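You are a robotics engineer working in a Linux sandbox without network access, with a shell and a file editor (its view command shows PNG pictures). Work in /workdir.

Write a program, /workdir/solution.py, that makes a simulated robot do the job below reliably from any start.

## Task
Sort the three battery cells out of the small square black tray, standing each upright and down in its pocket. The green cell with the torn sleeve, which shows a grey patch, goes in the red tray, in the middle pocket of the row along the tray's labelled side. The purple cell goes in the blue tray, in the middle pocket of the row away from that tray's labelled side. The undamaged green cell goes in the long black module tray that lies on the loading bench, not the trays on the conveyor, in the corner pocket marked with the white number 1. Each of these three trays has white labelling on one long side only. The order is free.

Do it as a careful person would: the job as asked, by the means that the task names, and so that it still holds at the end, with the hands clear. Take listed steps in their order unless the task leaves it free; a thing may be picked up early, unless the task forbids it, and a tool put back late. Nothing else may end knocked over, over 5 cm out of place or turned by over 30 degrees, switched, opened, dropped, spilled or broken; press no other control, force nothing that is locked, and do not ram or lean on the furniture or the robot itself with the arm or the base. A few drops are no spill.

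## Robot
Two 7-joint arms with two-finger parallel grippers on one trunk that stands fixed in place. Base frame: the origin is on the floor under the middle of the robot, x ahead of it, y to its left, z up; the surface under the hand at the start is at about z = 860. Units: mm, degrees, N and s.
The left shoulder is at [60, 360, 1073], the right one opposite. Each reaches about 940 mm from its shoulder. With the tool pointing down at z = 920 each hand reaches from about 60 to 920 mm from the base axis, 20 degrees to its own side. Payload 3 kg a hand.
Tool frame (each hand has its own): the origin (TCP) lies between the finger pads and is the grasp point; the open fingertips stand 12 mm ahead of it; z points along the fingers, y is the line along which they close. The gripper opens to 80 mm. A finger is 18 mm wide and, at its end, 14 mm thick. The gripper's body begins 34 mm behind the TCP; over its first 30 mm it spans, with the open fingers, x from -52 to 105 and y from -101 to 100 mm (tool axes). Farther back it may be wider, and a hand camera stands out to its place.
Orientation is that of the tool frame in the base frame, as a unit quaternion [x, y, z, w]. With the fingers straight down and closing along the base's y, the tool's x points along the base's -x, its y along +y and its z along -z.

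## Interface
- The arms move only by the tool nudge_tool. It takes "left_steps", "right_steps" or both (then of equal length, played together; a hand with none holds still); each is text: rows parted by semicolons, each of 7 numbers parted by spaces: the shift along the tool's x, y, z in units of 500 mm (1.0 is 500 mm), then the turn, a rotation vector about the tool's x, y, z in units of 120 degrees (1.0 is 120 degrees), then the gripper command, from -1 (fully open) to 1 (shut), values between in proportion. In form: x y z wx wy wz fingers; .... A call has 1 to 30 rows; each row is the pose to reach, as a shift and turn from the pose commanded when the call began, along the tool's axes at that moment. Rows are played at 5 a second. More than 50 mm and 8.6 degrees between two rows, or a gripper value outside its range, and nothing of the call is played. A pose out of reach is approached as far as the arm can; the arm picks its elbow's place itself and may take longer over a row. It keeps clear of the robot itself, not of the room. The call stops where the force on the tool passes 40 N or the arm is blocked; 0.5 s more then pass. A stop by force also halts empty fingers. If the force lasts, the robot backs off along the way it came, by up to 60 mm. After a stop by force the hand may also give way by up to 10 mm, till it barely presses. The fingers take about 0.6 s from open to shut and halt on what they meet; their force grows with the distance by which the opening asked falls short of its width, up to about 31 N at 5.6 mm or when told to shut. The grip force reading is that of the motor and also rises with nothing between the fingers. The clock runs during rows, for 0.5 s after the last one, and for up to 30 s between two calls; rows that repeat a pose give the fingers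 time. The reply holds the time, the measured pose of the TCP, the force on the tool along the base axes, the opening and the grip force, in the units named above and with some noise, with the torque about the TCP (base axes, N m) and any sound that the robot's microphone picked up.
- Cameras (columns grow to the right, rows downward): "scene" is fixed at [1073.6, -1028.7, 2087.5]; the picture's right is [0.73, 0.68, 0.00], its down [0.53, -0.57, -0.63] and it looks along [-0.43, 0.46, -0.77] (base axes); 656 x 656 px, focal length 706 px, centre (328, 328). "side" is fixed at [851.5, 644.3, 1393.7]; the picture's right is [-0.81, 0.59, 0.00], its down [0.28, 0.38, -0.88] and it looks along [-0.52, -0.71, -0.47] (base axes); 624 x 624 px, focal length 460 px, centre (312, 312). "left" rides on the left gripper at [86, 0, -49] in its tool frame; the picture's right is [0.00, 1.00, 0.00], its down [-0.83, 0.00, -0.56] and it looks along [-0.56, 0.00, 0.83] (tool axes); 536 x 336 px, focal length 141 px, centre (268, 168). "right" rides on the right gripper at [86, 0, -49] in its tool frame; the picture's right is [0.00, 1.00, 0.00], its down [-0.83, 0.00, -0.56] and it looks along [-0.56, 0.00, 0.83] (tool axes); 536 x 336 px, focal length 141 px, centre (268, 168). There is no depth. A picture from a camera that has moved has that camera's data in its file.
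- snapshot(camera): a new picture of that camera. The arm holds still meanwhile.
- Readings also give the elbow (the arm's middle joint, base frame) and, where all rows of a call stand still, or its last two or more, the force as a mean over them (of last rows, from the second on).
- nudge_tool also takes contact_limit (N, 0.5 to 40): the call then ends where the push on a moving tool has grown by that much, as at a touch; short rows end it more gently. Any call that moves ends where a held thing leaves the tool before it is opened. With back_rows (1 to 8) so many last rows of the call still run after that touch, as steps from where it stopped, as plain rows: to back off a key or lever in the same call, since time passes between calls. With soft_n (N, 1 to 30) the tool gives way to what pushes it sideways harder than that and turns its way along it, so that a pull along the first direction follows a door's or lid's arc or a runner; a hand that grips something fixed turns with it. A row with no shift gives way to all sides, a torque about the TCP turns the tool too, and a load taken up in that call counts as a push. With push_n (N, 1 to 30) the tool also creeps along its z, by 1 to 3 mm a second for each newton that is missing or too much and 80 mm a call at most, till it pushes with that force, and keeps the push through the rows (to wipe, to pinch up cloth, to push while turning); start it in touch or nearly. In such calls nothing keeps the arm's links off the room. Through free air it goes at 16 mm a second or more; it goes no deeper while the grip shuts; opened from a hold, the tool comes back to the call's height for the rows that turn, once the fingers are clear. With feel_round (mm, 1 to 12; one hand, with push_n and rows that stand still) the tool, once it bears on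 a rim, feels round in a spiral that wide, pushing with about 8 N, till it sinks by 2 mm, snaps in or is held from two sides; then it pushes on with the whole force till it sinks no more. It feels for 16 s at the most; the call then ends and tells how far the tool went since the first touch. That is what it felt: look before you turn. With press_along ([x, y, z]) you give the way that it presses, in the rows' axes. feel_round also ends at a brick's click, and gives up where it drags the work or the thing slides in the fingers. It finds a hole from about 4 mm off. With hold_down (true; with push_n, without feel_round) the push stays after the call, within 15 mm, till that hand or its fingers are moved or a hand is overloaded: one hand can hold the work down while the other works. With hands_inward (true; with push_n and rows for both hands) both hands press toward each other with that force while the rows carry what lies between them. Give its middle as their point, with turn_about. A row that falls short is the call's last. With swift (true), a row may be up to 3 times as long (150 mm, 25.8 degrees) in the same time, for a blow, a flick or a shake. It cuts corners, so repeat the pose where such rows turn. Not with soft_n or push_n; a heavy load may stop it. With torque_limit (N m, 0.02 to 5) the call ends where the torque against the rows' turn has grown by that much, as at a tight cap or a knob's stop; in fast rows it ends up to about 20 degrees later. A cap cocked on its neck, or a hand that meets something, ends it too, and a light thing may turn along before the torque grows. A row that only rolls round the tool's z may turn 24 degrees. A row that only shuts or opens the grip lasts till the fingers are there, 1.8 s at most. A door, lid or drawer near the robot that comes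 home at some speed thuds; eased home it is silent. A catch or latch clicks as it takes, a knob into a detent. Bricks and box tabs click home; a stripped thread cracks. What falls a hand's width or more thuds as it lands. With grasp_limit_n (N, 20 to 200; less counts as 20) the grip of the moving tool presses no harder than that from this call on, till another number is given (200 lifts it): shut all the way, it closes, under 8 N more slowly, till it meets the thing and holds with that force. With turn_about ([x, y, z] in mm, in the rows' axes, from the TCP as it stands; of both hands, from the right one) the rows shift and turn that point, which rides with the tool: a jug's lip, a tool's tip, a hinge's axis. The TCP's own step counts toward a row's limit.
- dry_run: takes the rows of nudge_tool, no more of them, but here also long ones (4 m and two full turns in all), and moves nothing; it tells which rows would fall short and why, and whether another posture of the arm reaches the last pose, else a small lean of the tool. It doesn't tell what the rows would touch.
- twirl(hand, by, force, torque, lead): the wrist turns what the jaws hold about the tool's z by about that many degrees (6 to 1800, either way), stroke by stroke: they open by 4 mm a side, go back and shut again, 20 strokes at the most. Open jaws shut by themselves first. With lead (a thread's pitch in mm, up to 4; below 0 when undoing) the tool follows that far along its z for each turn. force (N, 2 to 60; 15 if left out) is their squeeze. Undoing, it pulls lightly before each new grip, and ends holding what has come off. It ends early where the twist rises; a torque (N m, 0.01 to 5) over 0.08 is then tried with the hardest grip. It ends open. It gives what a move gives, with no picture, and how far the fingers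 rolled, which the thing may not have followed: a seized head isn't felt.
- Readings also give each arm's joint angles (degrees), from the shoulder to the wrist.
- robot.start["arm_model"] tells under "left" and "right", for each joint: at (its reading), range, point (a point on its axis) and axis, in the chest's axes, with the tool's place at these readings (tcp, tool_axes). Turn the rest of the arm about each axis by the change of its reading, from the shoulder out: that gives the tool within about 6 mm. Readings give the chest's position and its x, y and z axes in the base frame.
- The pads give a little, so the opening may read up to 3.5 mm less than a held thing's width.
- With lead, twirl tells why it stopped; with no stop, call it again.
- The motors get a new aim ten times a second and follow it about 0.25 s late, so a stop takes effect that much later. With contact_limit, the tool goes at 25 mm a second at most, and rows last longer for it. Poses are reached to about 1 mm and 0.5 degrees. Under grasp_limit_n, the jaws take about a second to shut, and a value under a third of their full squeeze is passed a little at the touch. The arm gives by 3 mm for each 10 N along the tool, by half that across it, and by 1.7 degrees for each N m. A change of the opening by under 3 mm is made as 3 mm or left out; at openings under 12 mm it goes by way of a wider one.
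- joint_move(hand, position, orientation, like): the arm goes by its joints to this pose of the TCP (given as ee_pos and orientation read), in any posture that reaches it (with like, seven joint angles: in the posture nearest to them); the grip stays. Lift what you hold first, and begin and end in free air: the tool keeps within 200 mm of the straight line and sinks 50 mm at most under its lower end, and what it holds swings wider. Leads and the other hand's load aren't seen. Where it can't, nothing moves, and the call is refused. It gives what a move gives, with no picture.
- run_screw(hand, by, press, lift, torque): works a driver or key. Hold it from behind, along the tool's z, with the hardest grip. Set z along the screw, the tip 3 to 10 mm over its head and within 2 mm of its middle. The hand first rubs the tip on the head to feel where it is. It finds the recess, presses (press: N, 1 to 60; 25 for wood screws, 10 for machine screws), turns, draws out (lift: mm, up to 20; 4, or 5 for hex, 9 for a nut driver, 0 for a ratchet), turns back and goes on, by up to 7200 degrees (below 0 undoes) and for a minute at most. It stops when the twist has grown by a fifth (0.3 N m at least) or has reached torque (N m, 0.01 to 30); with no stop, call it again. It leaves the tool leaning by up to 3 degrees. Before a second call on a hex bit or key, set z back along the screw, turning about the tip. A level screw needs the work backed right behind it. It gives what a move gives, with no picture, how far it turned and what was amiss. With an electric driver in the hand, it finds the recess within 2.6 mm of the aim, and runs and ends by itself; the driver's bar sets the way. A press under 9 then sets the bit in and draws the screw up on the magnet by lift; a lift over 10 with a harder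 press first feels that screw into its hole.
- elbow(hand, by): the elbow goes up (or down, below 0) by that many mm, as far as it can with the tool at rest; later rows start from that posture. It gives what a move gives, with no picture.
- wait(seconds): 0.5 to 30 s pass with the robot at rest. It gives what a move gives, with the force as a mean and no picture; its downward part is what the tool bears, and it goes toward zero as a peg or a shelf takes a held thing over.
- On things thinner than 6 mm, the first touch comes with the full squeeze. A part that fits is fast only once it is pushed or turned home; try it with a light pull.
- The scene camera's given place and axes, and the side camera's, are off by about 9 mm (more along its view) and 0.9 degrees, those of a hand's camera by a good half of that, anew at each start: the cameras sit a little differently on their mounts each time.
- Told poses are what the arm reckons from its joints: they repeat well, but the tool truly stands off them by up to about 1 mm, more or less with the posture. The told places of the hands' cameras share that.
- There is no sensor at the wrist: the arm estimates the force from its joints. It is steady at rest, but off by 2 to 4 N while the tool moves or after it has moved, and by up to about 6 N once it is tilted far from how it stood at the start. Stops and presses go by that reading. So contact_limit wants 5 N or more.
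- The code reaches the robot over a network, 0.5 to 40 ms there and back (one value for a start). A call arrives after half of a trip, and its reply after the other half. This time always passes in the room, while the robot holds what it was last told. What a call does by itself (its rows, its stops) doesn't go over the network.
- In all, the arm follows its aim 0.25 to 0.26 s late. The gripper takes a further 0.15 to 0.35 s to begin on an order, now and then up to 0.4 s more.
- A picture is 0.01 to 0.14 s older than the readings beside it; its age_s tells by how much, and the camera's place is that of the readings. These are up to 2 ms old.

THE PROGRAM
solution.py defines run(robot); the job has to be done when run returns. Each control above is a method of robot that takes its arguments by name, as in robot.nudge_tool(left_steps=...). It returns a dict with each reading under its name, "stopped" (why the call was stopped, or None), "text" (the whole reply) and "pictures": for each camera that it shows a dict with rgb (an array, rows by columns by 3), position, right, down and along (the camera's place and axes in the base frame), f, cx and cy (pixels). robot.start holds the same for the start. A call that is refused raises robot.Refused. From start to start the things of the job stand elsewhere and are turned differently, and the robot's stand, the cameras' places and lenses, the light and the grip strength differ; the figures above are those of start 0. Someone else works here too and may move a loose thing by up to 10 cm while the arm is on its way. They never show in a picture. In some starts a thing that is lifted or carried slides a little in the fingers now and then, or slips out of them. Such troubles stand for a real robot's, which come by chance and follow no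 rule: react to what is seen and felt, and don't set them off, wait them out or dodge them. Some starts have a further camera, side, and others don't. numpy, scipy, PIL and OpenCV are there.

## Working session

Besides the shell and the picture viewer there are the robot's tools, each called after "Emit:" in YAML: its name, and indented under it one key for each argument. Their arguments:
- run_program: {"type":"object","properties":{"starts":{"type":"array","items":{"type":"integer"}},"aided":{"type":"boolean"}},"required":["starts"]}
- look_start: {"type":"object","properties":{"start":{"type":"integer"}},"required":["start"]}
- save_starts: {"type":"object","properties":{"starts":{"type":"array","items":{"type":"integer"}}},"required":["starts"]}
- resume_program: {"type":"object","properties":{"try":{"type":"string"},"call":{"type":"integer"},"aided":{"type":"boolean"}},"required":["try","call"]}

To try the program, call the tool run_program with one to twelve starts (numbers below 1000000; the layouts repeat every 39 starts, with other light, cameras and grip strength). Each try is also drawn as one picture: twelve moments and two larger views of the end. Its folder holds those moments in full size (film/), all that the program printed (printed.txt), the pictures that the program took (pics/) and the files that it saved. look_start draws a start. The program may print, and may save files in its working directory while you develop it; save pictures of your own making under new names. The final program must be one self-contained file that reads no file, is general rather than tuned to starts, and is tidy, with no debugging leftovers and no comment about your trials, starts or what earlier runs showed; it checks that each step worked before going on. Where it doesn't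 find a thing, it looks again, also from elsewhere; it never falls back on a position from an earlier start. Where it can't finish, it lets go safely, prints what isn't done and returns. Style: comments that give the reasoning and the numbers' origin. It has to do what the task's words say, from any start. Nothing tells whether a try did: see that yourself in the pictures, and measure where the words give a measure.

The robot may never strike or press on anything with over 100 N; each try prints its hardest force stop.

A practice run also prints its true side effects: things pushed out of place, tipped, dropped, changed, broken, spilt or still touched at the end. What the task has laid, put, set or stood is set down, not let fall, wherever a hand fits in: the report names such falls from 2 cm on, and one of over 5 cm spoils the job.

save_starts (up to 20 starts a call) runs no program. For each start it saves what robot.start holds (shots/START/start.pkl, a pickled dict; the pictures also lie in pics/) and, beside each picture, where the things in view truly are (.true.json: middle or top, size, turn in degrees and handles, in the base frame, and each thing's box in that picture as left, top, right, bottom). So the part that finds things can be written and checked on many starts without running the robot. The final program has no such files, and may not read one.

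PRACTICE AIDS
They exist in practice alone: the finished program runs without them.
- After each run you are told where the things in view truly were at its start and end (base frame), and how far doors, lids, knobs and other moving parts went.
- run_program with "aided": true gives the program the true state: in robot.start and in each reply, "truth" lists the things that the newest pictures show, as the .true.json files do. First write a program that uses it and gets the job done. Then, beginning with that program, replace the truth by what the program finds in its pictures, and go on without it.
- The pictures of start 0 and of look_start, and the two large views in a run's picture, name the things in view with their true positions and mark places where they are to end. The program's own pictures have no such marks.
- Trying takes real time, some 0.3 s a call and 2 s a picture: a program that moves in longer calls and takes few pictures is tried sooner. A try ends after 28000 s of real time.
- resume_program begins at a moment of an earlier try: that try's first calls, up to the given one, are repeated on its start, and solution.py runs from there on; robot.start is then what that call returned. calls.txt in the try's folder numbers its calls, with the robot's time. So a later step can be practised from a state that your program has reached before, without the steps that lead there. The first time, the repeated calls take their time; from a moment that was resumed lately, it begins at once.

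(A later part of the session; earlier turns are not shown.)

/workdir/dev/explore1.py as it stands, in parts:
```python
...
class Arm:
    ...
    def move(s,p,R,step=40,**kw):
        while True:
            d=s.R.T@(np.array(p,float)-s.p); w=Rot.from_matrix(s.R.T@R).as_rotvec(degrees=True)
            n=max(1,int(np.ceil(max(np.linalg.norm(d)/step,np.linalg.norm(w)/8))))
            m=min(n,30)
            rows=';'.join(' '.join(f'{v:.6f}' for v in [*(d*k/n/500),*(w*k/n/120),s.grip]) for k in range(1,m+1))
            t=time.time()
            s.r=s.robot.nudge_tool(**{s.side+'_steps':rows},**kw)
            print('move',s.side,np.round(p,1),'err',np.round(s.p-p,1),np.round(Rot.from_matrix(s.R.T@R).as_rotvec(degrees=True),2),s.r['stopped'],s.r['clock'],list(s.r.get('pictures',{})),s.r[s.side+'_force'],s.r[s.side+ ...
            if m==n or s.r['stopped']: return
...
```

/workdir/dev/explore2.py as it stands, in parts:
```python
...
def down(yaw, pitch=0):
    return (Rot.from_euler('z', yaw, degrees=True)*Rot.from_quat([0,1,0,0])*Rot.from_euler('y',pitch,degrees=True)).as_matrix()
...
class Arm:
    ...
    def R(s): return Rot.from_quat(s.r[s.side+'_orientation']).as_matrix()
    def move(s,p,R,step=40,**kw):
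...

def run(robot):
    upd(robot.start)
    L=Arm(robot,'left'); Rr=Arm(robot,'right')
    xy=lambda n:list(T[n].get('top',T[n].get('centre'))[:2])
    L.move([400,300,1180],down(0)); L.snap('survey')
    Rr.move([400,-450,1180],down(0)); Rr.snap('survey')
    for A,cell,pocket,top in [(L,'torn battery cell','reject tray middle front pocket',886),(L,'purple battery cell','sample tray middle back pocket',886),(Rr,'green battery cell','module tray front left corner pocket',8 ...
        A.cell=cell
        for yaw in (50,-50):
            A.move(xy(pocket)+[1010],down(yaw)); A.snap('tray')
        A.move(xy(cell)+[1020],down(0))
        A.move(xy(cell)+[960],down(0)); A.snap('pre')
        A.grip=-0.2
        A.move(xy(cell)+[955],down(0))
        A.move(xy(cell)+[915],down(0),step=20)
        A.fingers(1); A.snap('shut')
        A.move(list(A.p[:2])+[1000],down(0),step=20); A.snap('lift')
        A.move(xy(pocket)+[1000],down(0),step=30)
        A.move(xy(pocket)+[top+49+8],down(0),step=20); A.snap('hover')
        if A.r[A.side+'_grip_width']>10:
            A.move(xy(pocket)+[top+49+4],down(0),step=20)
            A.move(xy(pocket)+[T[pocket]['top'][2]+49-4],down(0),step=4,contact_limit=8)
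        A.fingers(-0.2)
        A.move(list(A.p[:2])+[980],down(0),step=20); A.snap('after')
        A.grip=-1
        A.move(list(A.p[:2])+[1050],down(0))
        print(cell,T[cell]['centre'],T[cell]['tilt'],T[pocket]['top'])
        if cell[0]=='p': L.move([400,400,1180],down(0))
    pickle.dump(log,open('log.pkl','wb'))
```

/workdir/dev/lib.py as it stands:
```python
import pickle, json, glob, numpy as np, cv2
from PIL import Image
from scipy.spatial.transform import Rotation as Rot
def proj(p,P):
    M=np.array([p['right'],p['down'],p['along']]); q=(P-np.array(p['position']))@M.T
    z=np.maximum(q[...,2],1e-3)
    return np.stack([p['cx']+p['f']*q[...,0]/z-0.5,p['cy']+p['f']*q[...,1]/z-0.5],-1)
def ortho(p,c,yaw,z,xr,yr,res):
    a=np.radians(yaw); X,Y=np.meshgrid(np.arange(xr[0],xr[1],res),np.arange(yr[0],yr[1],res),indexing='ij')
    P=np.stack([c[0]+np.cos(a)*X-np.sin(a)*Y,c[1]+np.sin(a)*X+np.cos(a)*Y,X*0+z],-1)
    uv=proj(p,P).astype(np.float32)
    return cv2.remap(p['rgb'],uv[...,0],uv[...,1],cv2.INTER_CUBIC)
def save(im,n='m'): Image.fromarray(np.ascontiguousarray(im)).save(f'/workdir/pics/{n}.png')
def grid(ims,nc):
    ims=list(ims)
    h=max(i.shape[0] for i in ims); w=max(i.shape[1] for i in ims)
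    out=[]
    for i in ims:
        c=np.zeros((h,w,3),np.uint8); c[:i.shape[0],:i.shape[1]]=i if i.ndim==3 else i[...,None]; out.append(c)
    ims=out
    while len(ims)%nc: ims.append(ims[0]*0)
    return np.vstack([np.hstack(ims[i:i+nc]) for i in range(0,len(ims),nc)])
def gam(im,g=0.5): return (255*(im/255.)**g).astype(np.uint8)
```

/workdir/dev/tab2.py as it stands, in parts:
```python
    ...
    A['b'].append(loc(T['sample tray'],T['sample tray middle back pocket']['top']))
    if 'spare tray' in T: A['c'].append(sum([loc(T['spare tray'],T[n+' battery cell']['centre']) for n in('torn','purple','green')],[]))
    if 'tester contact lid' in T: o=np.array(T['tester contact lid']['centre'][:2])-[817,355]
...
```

View /workdir/pics/m.png

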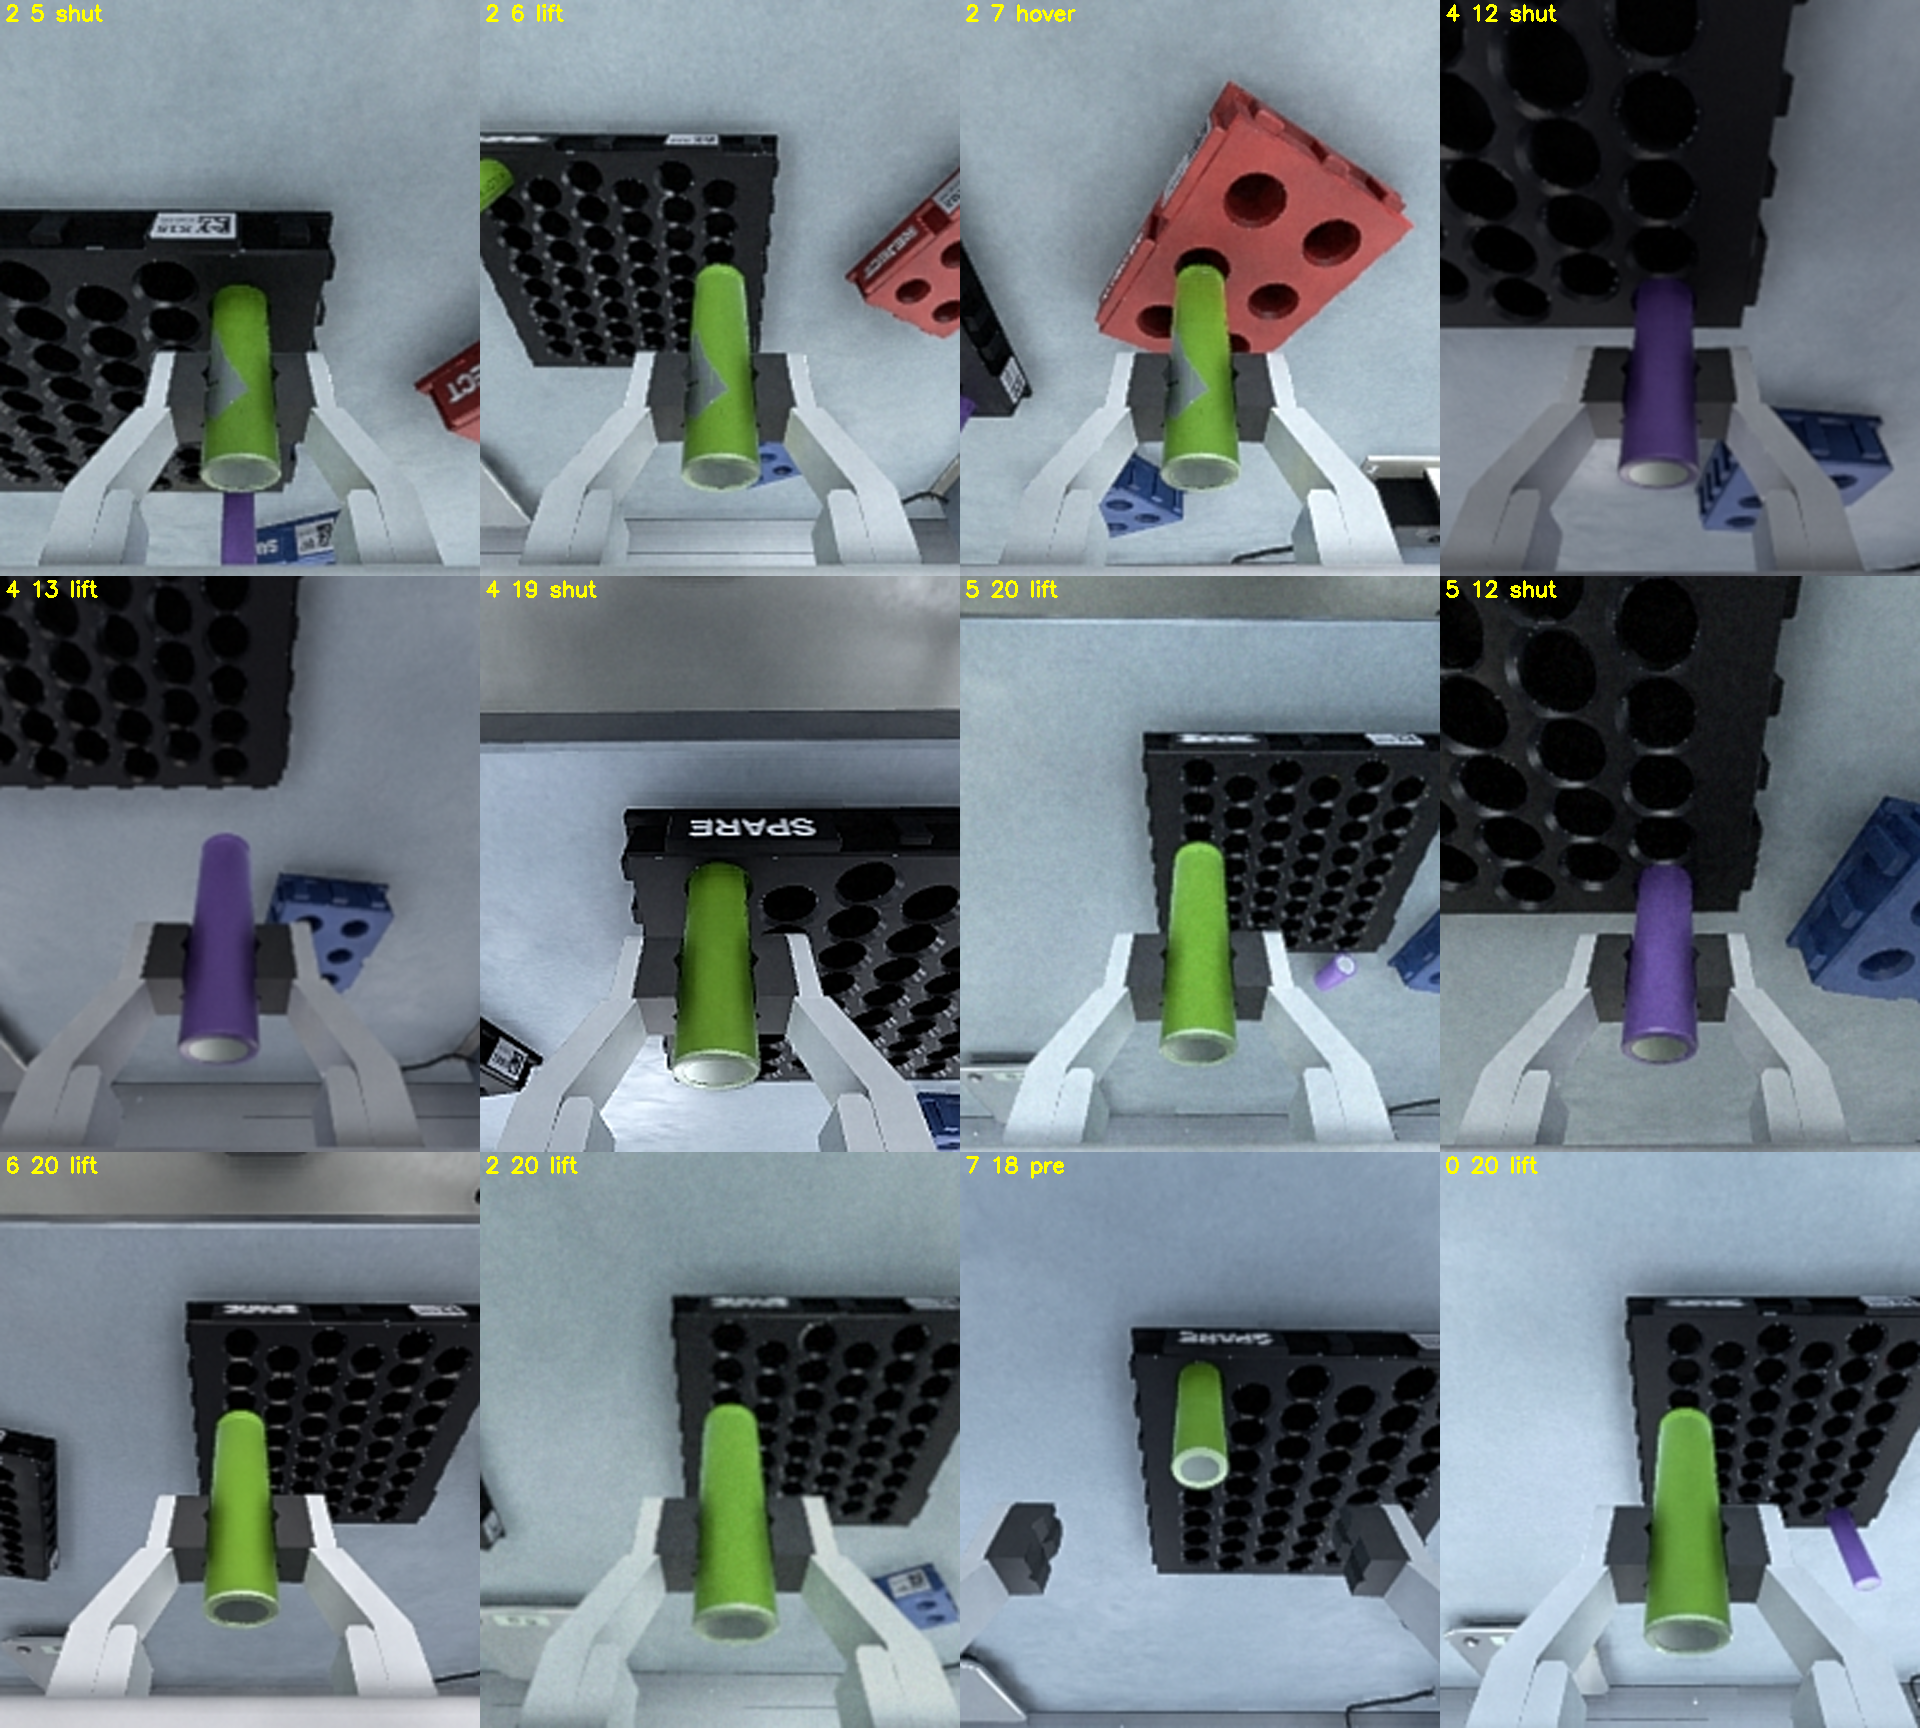

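```bash
cd /workdir; cat > dev/t.py <<'E'
from lib import *
ims=[]
for s,i,n in [(5,22,'green'),(6,22,'green'),(2,22,'green'),(0,22,'green'),(8,22,'green'),(7,20,'green'),(5,13,'purple'),(5,14,'purple'),(5,15,'purple'),(5,20,'purple'),(5,11,'purple'),(6,18,'green')]:
    log=pickle.load(open(f'/workdir/runs/005_start{s}/log.pkl','rb'))
    tag,side,r,sn,T=log[i]; p=sn['pictures'][side]
    uv=proj(p,np.array(T[n+' battery cell']['centre']))
    im=cv2.resize(cv2.getRectSubPix(p['rgb'],(80,80),(float(uv[0]),float(uv[1]))),None,fx=4.5,fy=4.5,interpolation=cv2.INTER_CUBIC)
    cv2.putText(im,f'{s} {i} {tag} {T[n+" battery cell"]["tilt"]}',(5,20),0,0.7,(255,255,0),2); ims.append(im)
save(grid(ims,4))
E
python3 dev/t.py
```

```text
(no output)
```

View /workdir/pics/m.png

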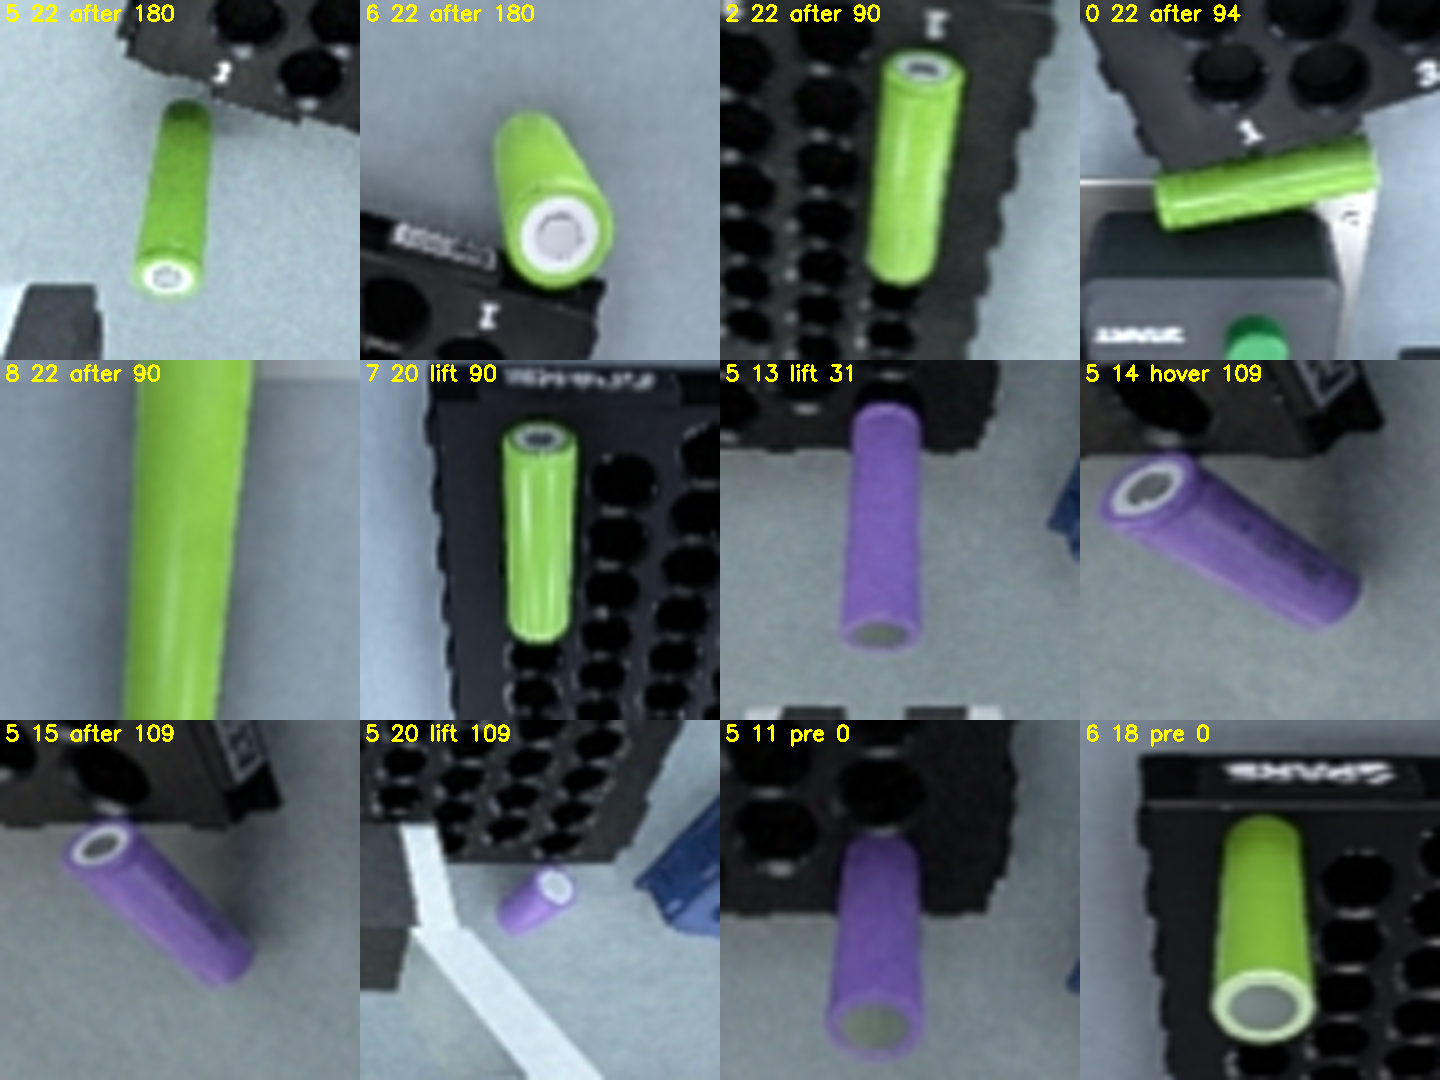

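```bash
cd /workdir; cat > dev/t.py <<'E'
from lib import *
ims=[]
for s in (0,4,7):
    log=pickle.load(open(f'/workdir/runs/005_start{s}/log.pkl','rb'))
    st=pickle.load(open(f'/workdir/shots/{s}/start.pkl','rb'))
    for p in (log[0][3]['pictures']['left'],log[1][3]['pictures']['right'],st['pictures']['left']):
        ims.append(ortho(p,[0,0],0,860,(100,1100),(-1200,900),3.3))
save(grid(ims,3))
P=[];A=[]
for s in (0,4,7):
  log=pickle.load(open(f'/workdir/runs/005_start{s}/log.pkl','rb'))
  for sd in ('left','right'):
    P=[];A=[]
    for tag,side,r,sn,T in log:
        if side!=sd: continue
        p=sn['pictures'][side]; R=Rot.from_quat(r[side+'_orientation']).as_matrix()
        P.append(R.T@(p['position']-r[side+'_ee_pos'])); A.append(np.array([p['right'],p['along']])@R)
    print(np.mean(P,0).round(2),np.std(P,0).round(2),np.mean(A,0).round(4).ravel())
E
python3 dev/t.py; python3 - <<'E'
import sys; sys.path.insert(0,'/workdir/dev')
from lib import *
ims=[]
for s,c in [(1,'scene'),(1,'side'),(15,'side')]:
    ims.append(pickle.load(open(f'/workdir/shots/{s}/start.pkl','rb'))['pictures'][c]['rgb'])
save(grid(ims,3),'n')
E
```

```text
[ 86.09  -0.24 -49.  ] [0.23 0.17 0.16] [ 1.000e-04  1.000e+00  1.200e-03 -5.627e-01 -9.000e-04  8.267e-01]
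[ 85.81  -0.56 -48.32] [0.26 0.23 0.15] [ 5.000e-04  1.000e+00  9.000e-04 -5.621e-01 -5.000e-04  8.270e-01]
[ 8.570e+01 -3.000e-02 -4.891e+01] [0.16 0.15 0.11] [ 2.000e-04  1.000e+00  1.000e-03 -5.616e-01 -7.000e-04  8.274e-01]
[ 85.56   0.29 -48.45] [0.27 0.22 0.17] [-3.000e-04  1.000e+00  1.100e-03 -5.615e-01 -1.100e-03  8.274e-01]
[ 85.91   0.24 -48.95] [0.15 0.17 0.16] [-7.000e-04  1.000e+00 -1.100e-03 -5.622e-01  4.000e-04  8.270e-01]
[ 85.92   0.48 -48.33] [0.19 0.18 0.12] [-9.000e-04  1.000e+00 -1.000e-03 -5.622e-01  4.000e-04  8.270e-01]
```

View /workdir/pics/m.png

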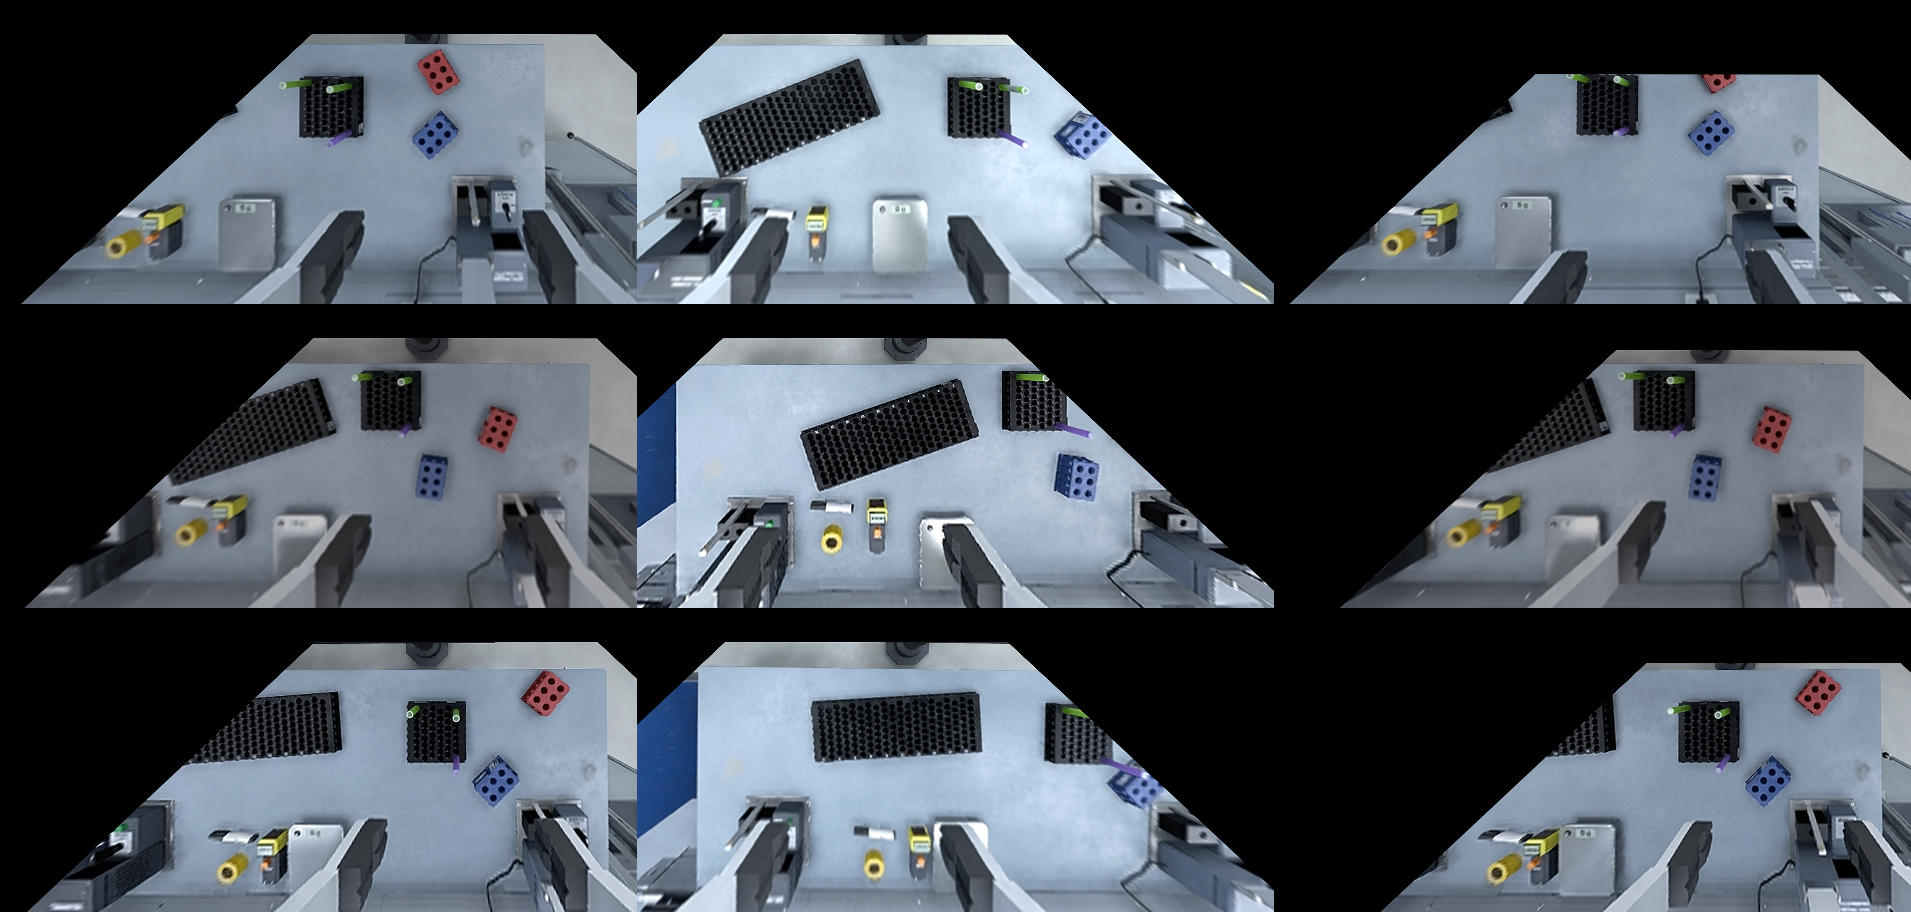

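View /workdir/pics/n.png

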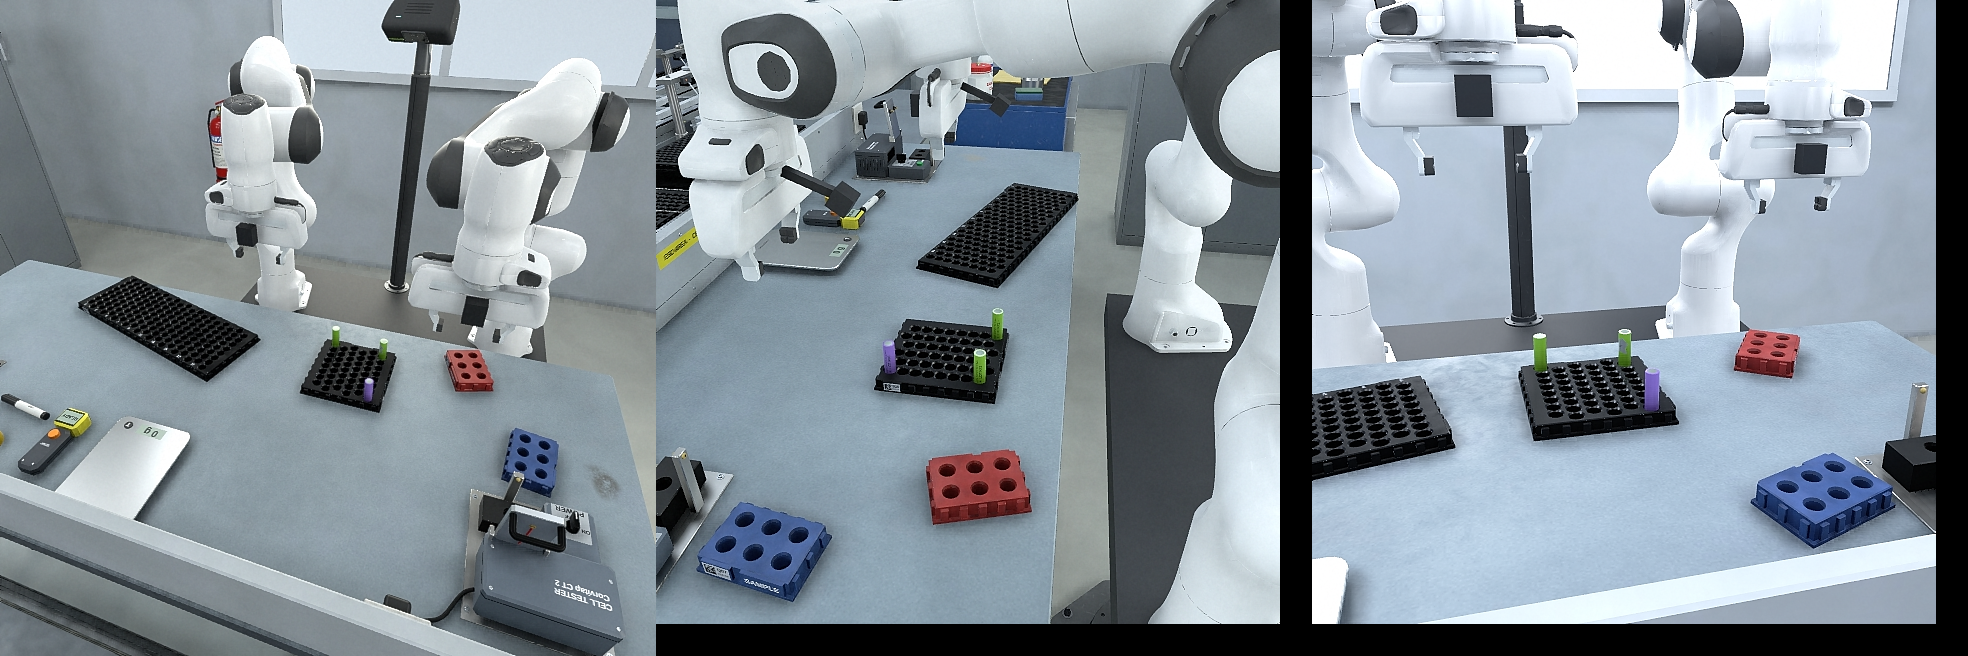

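```bash
cd /workdir; python3 - <<'E'
s=open('dev/explore2.py').read()
s=s[:s.index('def run(robot)')]+'''
def run(robot):
    L=Arm(robot,'left'); A=Arm(robot,'right')
    L.move([400,450,1180],down(0))
    for rows in ['0 0 0.1 0 0 0 -1','-1.0 0 0.4 0 0 0 -1','0 0 0 0 0 1 -1;0 0 0 0 0 1.49 -1','0 0 0 0 0 -1.4 -1']:
        t=time.time(); r=robot.dry_run(right_steps=rows); print({k:v for k,v in r.items() if k!='truth'},time.time()-t)
    A.grip=-0.2
    P=[520,-170]
    for pitch in (0,10,20,30,-20,-35,-50,-65,-75,-82):
        A.move(P+[1000],down(25,pitch))
        A.move(P+[930],down(25,pitch))
        A.move(P+[860],down(25,pitch),step=3,contact_limit=6)
        print(pitch,np.round(A.R[:,0],2),'z',round(A.p[2]-860,1),A.r['right_joint angles'],A.r['right_ft_torque'],(A.r['stopped'] or '')[:60])
        if pitch in(20,-75): robot.snapshot(camera='scene');robot.snapshot(camera='side')
        A.move(P+[1000],down(25,pitch))
    r=robot.joint_move(hand='right',position=[450,-400,1100],orientation=[0,1,0,0]); print(r['clock']-A.r['clock'],r['right_ee_pos'],r['stopped'])
'''
open('solution.py','w').write(s)
E
```

```text
(no output)
```

Emit:
run_program:
  starts: [8]
  aided: true

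```text
start 8: the program ran to its end; ended at 117 s after 94 calls; force stops 1, the hardest at 40 N; side effects: none; picture: runs/007_start8/film.png
truly, at the start (base frame, mm): torn battery cell middle [384.0, 43.0, 898.0], turned -179.0 degrees; reject tray middle front pocket top [406.0, 435.0, 864.0], turned 77.0 degrees; purple battery cell middle [528.0, 42.0, 898.0], turned 178.0 degrees; sample tray middle back pocket top [380.0, 233.0, 864.0], turned 167.0 degrees; green battery cell middle [373.0, -81.0, 898.0], turned 180.0 degrees; module tray front left corner pocket top [386.0, -419.0, 866.0], turned -180.0 degrees; sample tray middle [362.0, 237.0, 873.0], turned 167.0 degrees; reject tray middle [402.0, 418.0, 873.0], turned 77.0 degrees; tester power switch middle [724.0, 401.0, 912.0], turned to 0.0 degrees (shut 0.0, open 90.0); tester contact lid middle [817.0, 305.0, 1004.0], turned to 100.0 degrees (shut 0.0, open 100.0); kitchen scale tare button middle [759.0, -445.0, 879.0], slid to -0.0 (shut 0.0, open 2.0); kitchen scale middle [845.0, -390.0, 869.0], turned -90.0 degrees; spare tray middle [450.0, -19.0, 870.0], turned 180.0 degrees
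truly, at the end (base frame, mm): torn battery cell middle [384.0, 43.0, 898.0], turned -179.0 degrees; reject tray middle front pocket top [406.0, 435.0, 864.0], turned 77.0 degrees; purple battery cell middle [528.0, 42.0, 898.0], turned 178.0 degrees; sample tray middle back pocket top [380.0, 233.0, 864.0], turned 167.0 degrees; green battery cell middle [373.0, -81.0, 898.0], turned 180.0 degrees; module tray front left corner pocket top [386.0, -419.0, 866.0], turned -180.0 degrees; reject tray middle [402.0, 418.0, 873.0], turned 77.0 degrees; module tray middle [454.0, -653.0, 870.0], turned -180.0 degrees; sample tray middle [362.0, 237.0, 873.0], turned 167.0 degrees; tester power switch middle [724.0, 401.0, 912.0], turned to 0.0 degrees (shut 0.0, open 90.0); spare tray middle [450.0, -19.0, 870.0], turned 180.0 degrees
truly, parts that move: tester power switch turns from 0 (shut) to 90 (open) degrees: 0 at the start, 0 to 0 on the way, 0 at the end; tester contact lid turns from 0 (shut) to 100 (open) degrees: 100 at the start, 100 to 100 on the way, 100 at the end; kitchen scale tare button slides from 0 (shut) to 2 (open) mm: -0 at the start, -0 to -0 on the way, -0 at the end
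{'stopped': None, 'text': 'every row is in reach', 'every row is in reach': '', 'pictures': {}} 0.14329171180725098
{'stopped': None, 'text': 'right hand would fall short: row 1 (row 1: the arm is stretched; short by 314.0 mm and 0.0 degrees; no clear posture reaches the last pose from here)', 'right hand would fall short': 'row 1 (row 1: the arm is stretched; short by 314.0 mm and 0.0 degrees; no clear posture reaches the last pose from here)', 'pictures': {}} 0.3984334468841553
{'stopped': None, 'text': 'right hand would fall short: row 2 (row 2: joint 7 at its end (1 is at the shoulder); short by 1.0 mm and 26.0 degrees; another posture of the arm reaches the last pose)', 'right hand would fall short': 'row 2 (row 2: joint 7 at its end (1 is at the shoulder); short by 1.0 mm and 26.0 degrees; another posture of the arm reaches the last pose)', 'pictures': {}} 0.5208983421325684
{'stopped': None, 'text': 'every row is in reach', 'every row is in reach': '', 'pictures': {}} 0.21659612655639648
0 [-0.91 -0.42 -0.  ] z 12.2 [11.9, 11.4, 10.1, 138.0, -3.6, 30.7, -0.1] [-0.06, -0.14, 0.18] stopped in row 22 (right hand): the force on the tool passed
10 [-0.89 -0.42  0.17] z 13.6 [11.9, 14.5, 10.5, 130.6, -4.4, 45.2, 0.7] [0.45, 0.01, 0.0] stopped in row 21 (right hand): the force on the tool change
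20 [-0.85 -0.4   0.34] z 14.6 [12.2, 19.2, 10.7, 122.1, -4.8, 59.2, 1.2] [0.14, -0.38, 0.1] stopped in row 21 (right hand): the force on the tool change
30 [-0.78 -0.37  0.5 ] z 15.2 [12.8, 24.8, 10.7, 113.2, -5.3, 72.7, 1.2] [0.79, -0.32, -0.06] stopped in row 20 (right hand): the force on the tool change
-20 [-0.85 -0.4  -0.34] z 14.7 [14.2, 9.7, 7.4, 150.2, -2.3, 0.2, -1.3] [-0.16, -0.15, 0.03] stopped in row 21 (right hand): the force on the tool change
-35 [-0.74 -0.35 -0.57] z 15.0 [44.0, 16.4, -27.9, 154.2, -24.9, -26.1, 20.6] [-0.16, -0.05, 0.23] stopped in row 21 (right hand): the force on the tool change
-50 [-0.62 -0.29 -0.73] z 84.1 [-11.6, 8.4, 33.1, 159.4, 0.3, -32.8, -6.3] [-0.45, -0.22, 0.1] 
-65 [-0.61 -0.29 -0.74] z 87.6 [-25.2, 10.5, 46.0, 158.6, 0.4, -33.1, -9.2] [-0.29, -0.17, 0.23] 
-75 [-0.61 -0.29 -0.74] z 84.5 [-29.7, 12.9, 49.5, 157.8, -0.6, -33.0, -11.3] [-0.31, -0.34, 0.2] 
-82 [-0.61 -0.29 -0.74] z 88.7 [-30.5, 12.0, 50.0, 157.7, -1.5, -32.2, -10.2] [-0.3, -0.46, 0.08] 
3.0 [449.8, -400.6, 1099.9] None
```

```bash
cd /workdir; python3 - <<'E'
s=open('dev/explore2.py').read()
s=s[:s.index('def run(robot)')]+'''
def run(robot):
    L=Arm(robot,'left'); A=Arm(robot,'right')
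    L.move([400,450,1180],down(0))
    A.grip=-0.2
    for P,yaw in [([430,-230],20),([560,-200],20),([500,-280],60)]:
        A.move(P+[1030],down(yaw,0))
        for pitch in (40,72):
            A.move(P+[960],down(yaw,pitch))
            A.move(P+[912],down(yaw,pitch),step=2,contact_limit=6)
            print(P,yaw,pitch,np.round(A.R[:,0],2),'err',np.round(A.p-(P+[912]),1),A.r['right_joint angles'],A.r['right_force'],(A.r['stopped'] or '')[:60])
        robot.snapshot(camera='scene');robot.snapshot(camera='side')
        A.move(P+[1030],down(yaw,pitch))
        A.move(P+[1030],down(yaw,0))
'''
open('solution.py','w').write(s)
E
```

```text
(no output)
```

Emit:
run_program:
  starts: [8]
  aided: true

```text
start 8: the program ran to its end; ended at 60 s after 28 calls; force stops 0; side effects: none; picture: runs/008_start8/film.png
truly, at the start (base frame, mm): torn battery cell middle [384.0, 43.0, 898.0], turned -179.0 degrees; reject tray middle front pocket top [406.0, 435.0, 864.0], turned 77.0 degrees; purple battery cell middle [528.0, 42.0, 898.0], turned 178.0 degrees; sample tray middle back pocket top [380.0, 233.0, 864.0], turned 167.0 degrees; green battery cell middle [373.0, -81.0, 898.0], turned 180.0 degrees; module tray front left corner pocket top [386.0, -419.0, 866.0], turned -180.0 degrees; sample tray middle [362.0, 237.0, 873.0], turned 167.0 degrees; reject tray middle [402.0, 418.0, 873.0], turned 77.0 degrees; tester power switch middle [724.0, 401.0, 912.0], turned to 0.0 degrees (shut 0.0, open 90.0); tester contact lid middle [817.0, 305.0, 1004.0], turned to 100.0 degrees (shut 0.0, open 100.0); kitchen scale tare button middle [759.0, -445.0, 879.0], slid to -0.0 (shut 0.0, open 2.0); kitchen scale middle [845.0,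 -390.0, 869.0], turned -90.0 degrees; spare tray middle [450.0, -19.0, 870.0], turned 180.0 degrees
truly, at the end (base frame, mm): torn battery cell middle [384.0, 43.0, 898.0], turned -179.0 degrees; reject tray middle front pocket top [406.0, 435.0, 864.0], turned 77.0 degrees; purple battery cell middle [528.0, 42.0, 898.0], turned 178.0 degrees; sample tray middle back pocket top [380.0, 233.0, 864.0], turned 167.0 degrees; green battery cell middle [373.0, -81.0, 898.0], turned 180.0 degrees; module tray front left corner pocket top [386.0, -419.0, 866.0], turned -180.0 degrees; reject tray middle [402.0, 418.0, 873.0], turned 77.0 degrees; spare tray middle [450.0, -19.0, 870.0], turned 180.0 degrees; kitchen scale tare button middle [759.0, -445.0, 879.0], slid to -0.0 (shut 0.0, open 2.0); sample tray middle [362.0, 237.0, 873.0], turned 167.0 degrees; kitchen scale middle [845.0, -390.0, 869.0], turned -90.0 degrees; module tray middle [454.0, -653.0, 870.0], turned -180.0 degrees; tester power switch middle [724.0, 401.0, 912.0], turned to 0.0 degrees (shut 0.0, open 90.0); scan button middle [832.0, -529.0, 890.0], slid to -0.0 (shut 0.0, open 4.0); code reader middle [837.0, -529.0, 876.0], turned 180.0 degrees
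truly, parts that move: tester power switch turns from 0 (shut) to 90 (open) degrees: 0 at the start, 0 to 0 on the way, 0 at the end; tester contact lid turns from 0 (shut) to 100 (open) degrees: 100 at the start, 100 to 100 on the way, 100 at the end; kitchen scale tare button slides from 0 (shut) to 2 (open) mm: -0 at the start, -0 to -0 on the way, -0 at the end; scan button slides from 0 (shut) to 4 (open) mm: -0 at the start, -0 to -0 on the way, -0 at the end
[430, -230] 20 40 [-0.72 -0.26  0.64] err [-0.2  0.7  0.2] [11.0, 12.1, 8.8, 127.5, -1.7, 80.8, 1.2] [-1.5, -0.4, 5.1] 
[430, -230] 20 72 [-0.29 -0.11  0.95] err [-0.2 -0.3 -0.5] [12.4, 34.1, 8.0, 104.3, -2.7, 114.1, 2.6] [-2.9, 0.8, 10.0] 
[560, -200] 20 40 [-0.72 -0.26  0.64] err [ 0.   0.  -0.2] [11.7, 32.1, 7.6, 96.1, -4.1, 92.1, 1.1] [-1.8, 0.3, 6.0] 
[560, -200] 20 72 [-0.28 -0.11  0.95] err [-0.1 -0.3 -0.2] [15.1, 60.5, 6.1, 56.4, -5.0, 135.7, 0.7] [-1.7, 0.0, 10.5] 
[500, -280] 60 40 [-0.38 -0.66  0.65] err [ 0.  -0.1 -0.3] [11.9, 14.8, 8.4, 124.5, -27.0, 76.1, -24.5] [0.4, -0.1, 6.1] 
[500, -280] 60 72 [-0.15 -0.26  0.95] err [-0.4 -0.3 -0.4] [20.2, 33.7, 6.7, 105.8, -35.6, 108.1, -20.0] [-0.5, 1.9, 8.8]
```

```bash
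cd /workdir; python3 - <<'E'
import sys; sys.path.insert(0,'/workdir/dev')
from lib import *
fs=sorted(glob.glob('runs/008_start8/pics/*side.png'))[1:]
save(grid([np.array(Image.open(f).convert('RGB')) for f in fs],3))
E
```

```text
(no output)
```

View /workdir/pics/m.png

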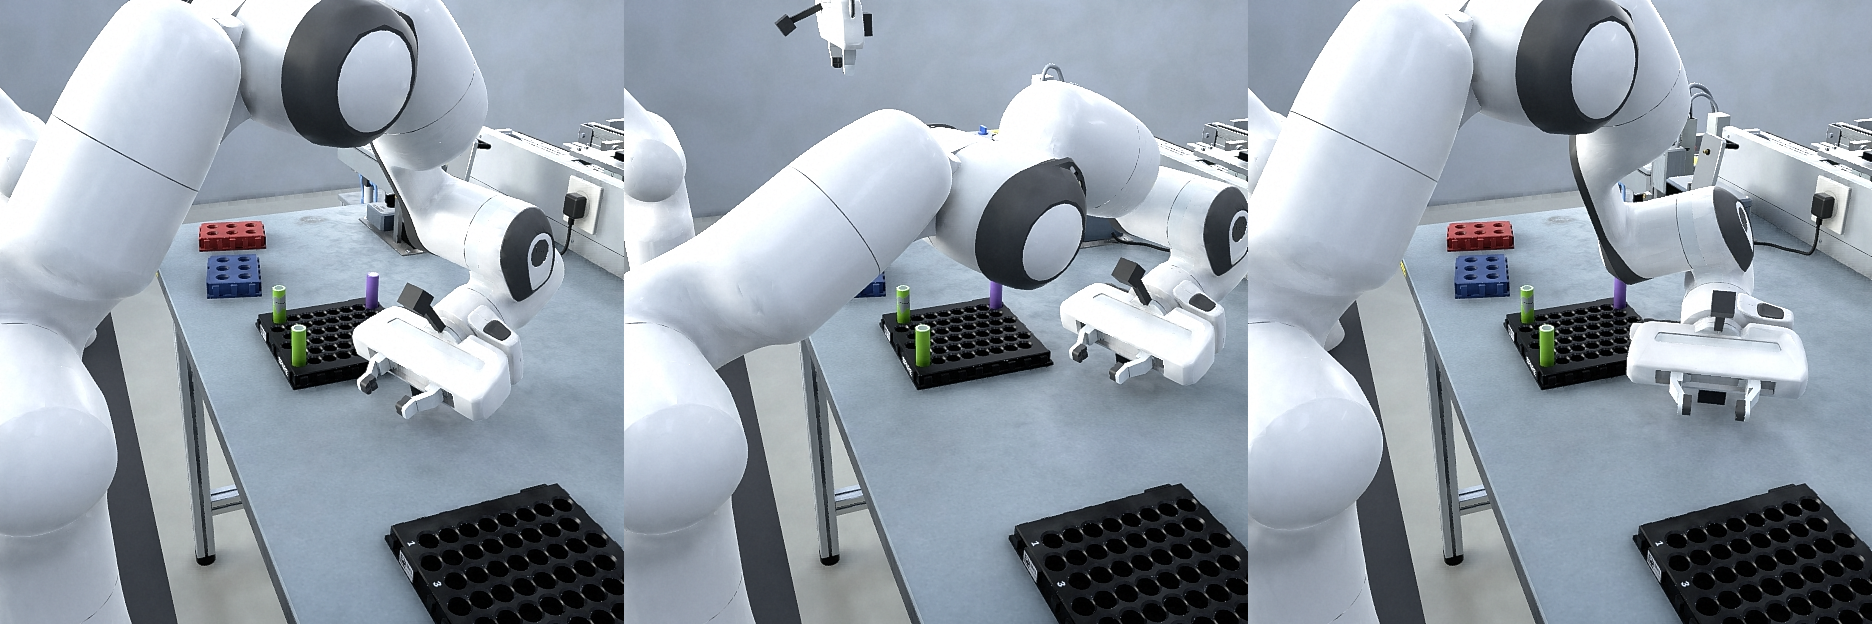

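```bash
cd /workdir; cat > dev/t.py <<'E'
from lib import *
def at(p,P):
    uv=proj(p,np.array(P,float)); h,w=p['rgb'].shape[:2]
    ok=(uv[:,0]>2)&(uv[:,0]<w-3)&(uv[:,1]>2)&(uv[:,1]<210)
    return p['rgb'][np.round(uv[ok,1]).astype(int),np.round(uv[ok,0]).astype(int)].astype(float)
def loc(t,pts,z):
    a=np.radians(t['yaw']); R=np.array([[np.cos(a),-np.sin(a)],[np.sin(a),np.cos(a)]])
    q=np.array(pts)@R.T+t['centre'][:2]; return np.c_[q,np.full(len(q),z)]
S={k:[] for k in 'bench red blue black green purple'.split()}
def do(p,T,close):
    im=p['rgb'][:210].reshape(-1,3).astype(float); l=im.mean(1); b=np.median(im[l>l.mean()],0); S['bench'].append(b)
    for k,n,pts,z in [('red','reject tray',[(0,0),(0,18),(0,-18)],886),('blue','sample tray',[(0,0),(0,18),(0,-18)],886),('black','spare tray',[(0,80),(0,-80),(20,80),(20,-80)],880),('black','module tray',[(0,253),(0,-253),(20,253),(20,-253)],880)]:
        if n in T:
            v=at(p,loc(T[n],pts,z))
            if len(v)>1: S[k].append(np.median(v,0)/b)
    if close:
      for k in('green','purple'):
        c=np.array(T[k+' battery cell']['centre'])
        if np.linalg.norm(c-p['position'])<220:
            v=at(p,[c,c-[0,0,5]])
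            if len(v): S[k].append(np.median(v,0)/b)
for s in range(40):
    d=pickle.load(open(f'/workdir/shots/{s}/start.pkl','rb'));T={}
    for f in glob.glob(f'/workdir/shots/{s}/pics/*.true.json'):
        for t in json.load(open(f))['things']: T[t['name']]=t
    for c in('left','right'): do(d['pictures'][c],T,False)
for f in glob.glob('/workdir/runs/005*/log.pkl'):
    for tag,side,r,sn,T in pickle.load(open(f,'rb')):
        if tag in('survey','tray','pre'): do(sn['pictures'][side],T,True)
np.set_printoptions(precision=2,suppress=True,linewidth=200)
for k,v in S.items():
    v=np.array(v); print(k,len(v))
    for n,x in [('R',v[:,0]),('G',v[:,1]),('B',v[:,2]),('R/G',v[:,0]/v[:,1]),('B/G',v[:,2]/v[:,1])]: print('   ',n,np.nanpercentile(x,[0,3,20,50,80,97,100]))
E
python3 dev/t.py; python3 dev/tab2.py | grep '^[mr] '
```

```text
bench 168
    R [114.   116.02 128.   150.5  168.   193.99 209.  ]
    G [122.   126.02 142.   166.   185.   207.   215.  ]
    B [128.   134.01 154.4  179.   201.   224.   237.  ]
    R/G [0.83 0.86 0.88 0.9  0.93 0.96 0.99]
    B/G [0.99 1.03 1.05 1.08 1.1  1.14 1.18]
red 77
    R [0.32 0.77 1.   1.07 1.12 1.22 1.31]
    G [0.06 0.33 0.43 0.47 0.53 0.67 0.84]
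    B [0.04 0.34 0.4  0.45 0.5  0.63 0.83]
    R/G [1.26 1.52 2.06 2.29 2.42 2.65 5.56]
    B/G [0.6  0.9  0.93 0.94 0.97 1.   1.08]
blue 113
    R [0.38 0.43 0.49 0.54 0.64 0.77 0.9 ]
    G [0.47 0.52 0.59 0.62 0.71 0.82 0.92]
    B [0.71 0.78 0.83 0.88 0.93 1.02 1.07]
    R/G [0.79 0.8  0.83 0.87 0.91 0.96 1.01]
    B/G [1.16 1.23 1.31 1.4  1.44 1.53 1.55]
black 177
    R [0.07 0.16 0.2  0.25 0.31 0.49 0.68]
    G [0.09 0.16 0.2  0.24 0.29 0.5  0.68]
    B [0.08 0.17 0.2  0.25 0.3  0.4  0.68]
    R/G [0.79 0.91 1.   1.03 1.06 1.08 1.1 ]
    B/G [0.63 0.95 0.99 1.03 1.06 1.11 1.23]
green 16
    R [0.28 0.35 0.52 0.63 0.78 0.96 1.  ]
    G [0.36 0.48 0.76 0.87 1.07 1.26 1.3 ]
    B [0.18 0.18 0.22 0.27 0.35 0.39 0.4 ]
    R/G [0.67 0.68 0.7  0.73 0.75 0.78 0.78]
    B/G [0.28 0.28 0.28 0.31 0.34 0.44 0.52]
purple 9
    R [0.54 0.54 0.57 0.63 0.79 0.95 0.97]
    G [0.38 0.38 0.41 0.46 0.56 0.67 0.7 ]
    B [0.71 0.72 0.75 0.84 1.   1.12 1.15]
    R/G [1.32 1.33 1.37 1.39 1.42 1.47 1.47]
    B/G [1.65 1.67 1.75 1.82 1.86 1.94 1.96]
m [  66.82241878 -234.6645454 ] [1.17291177 0.4356113 ]
r [1.79354967e+01 1.49526906e-02] [0.30759907 0.30807818]
```

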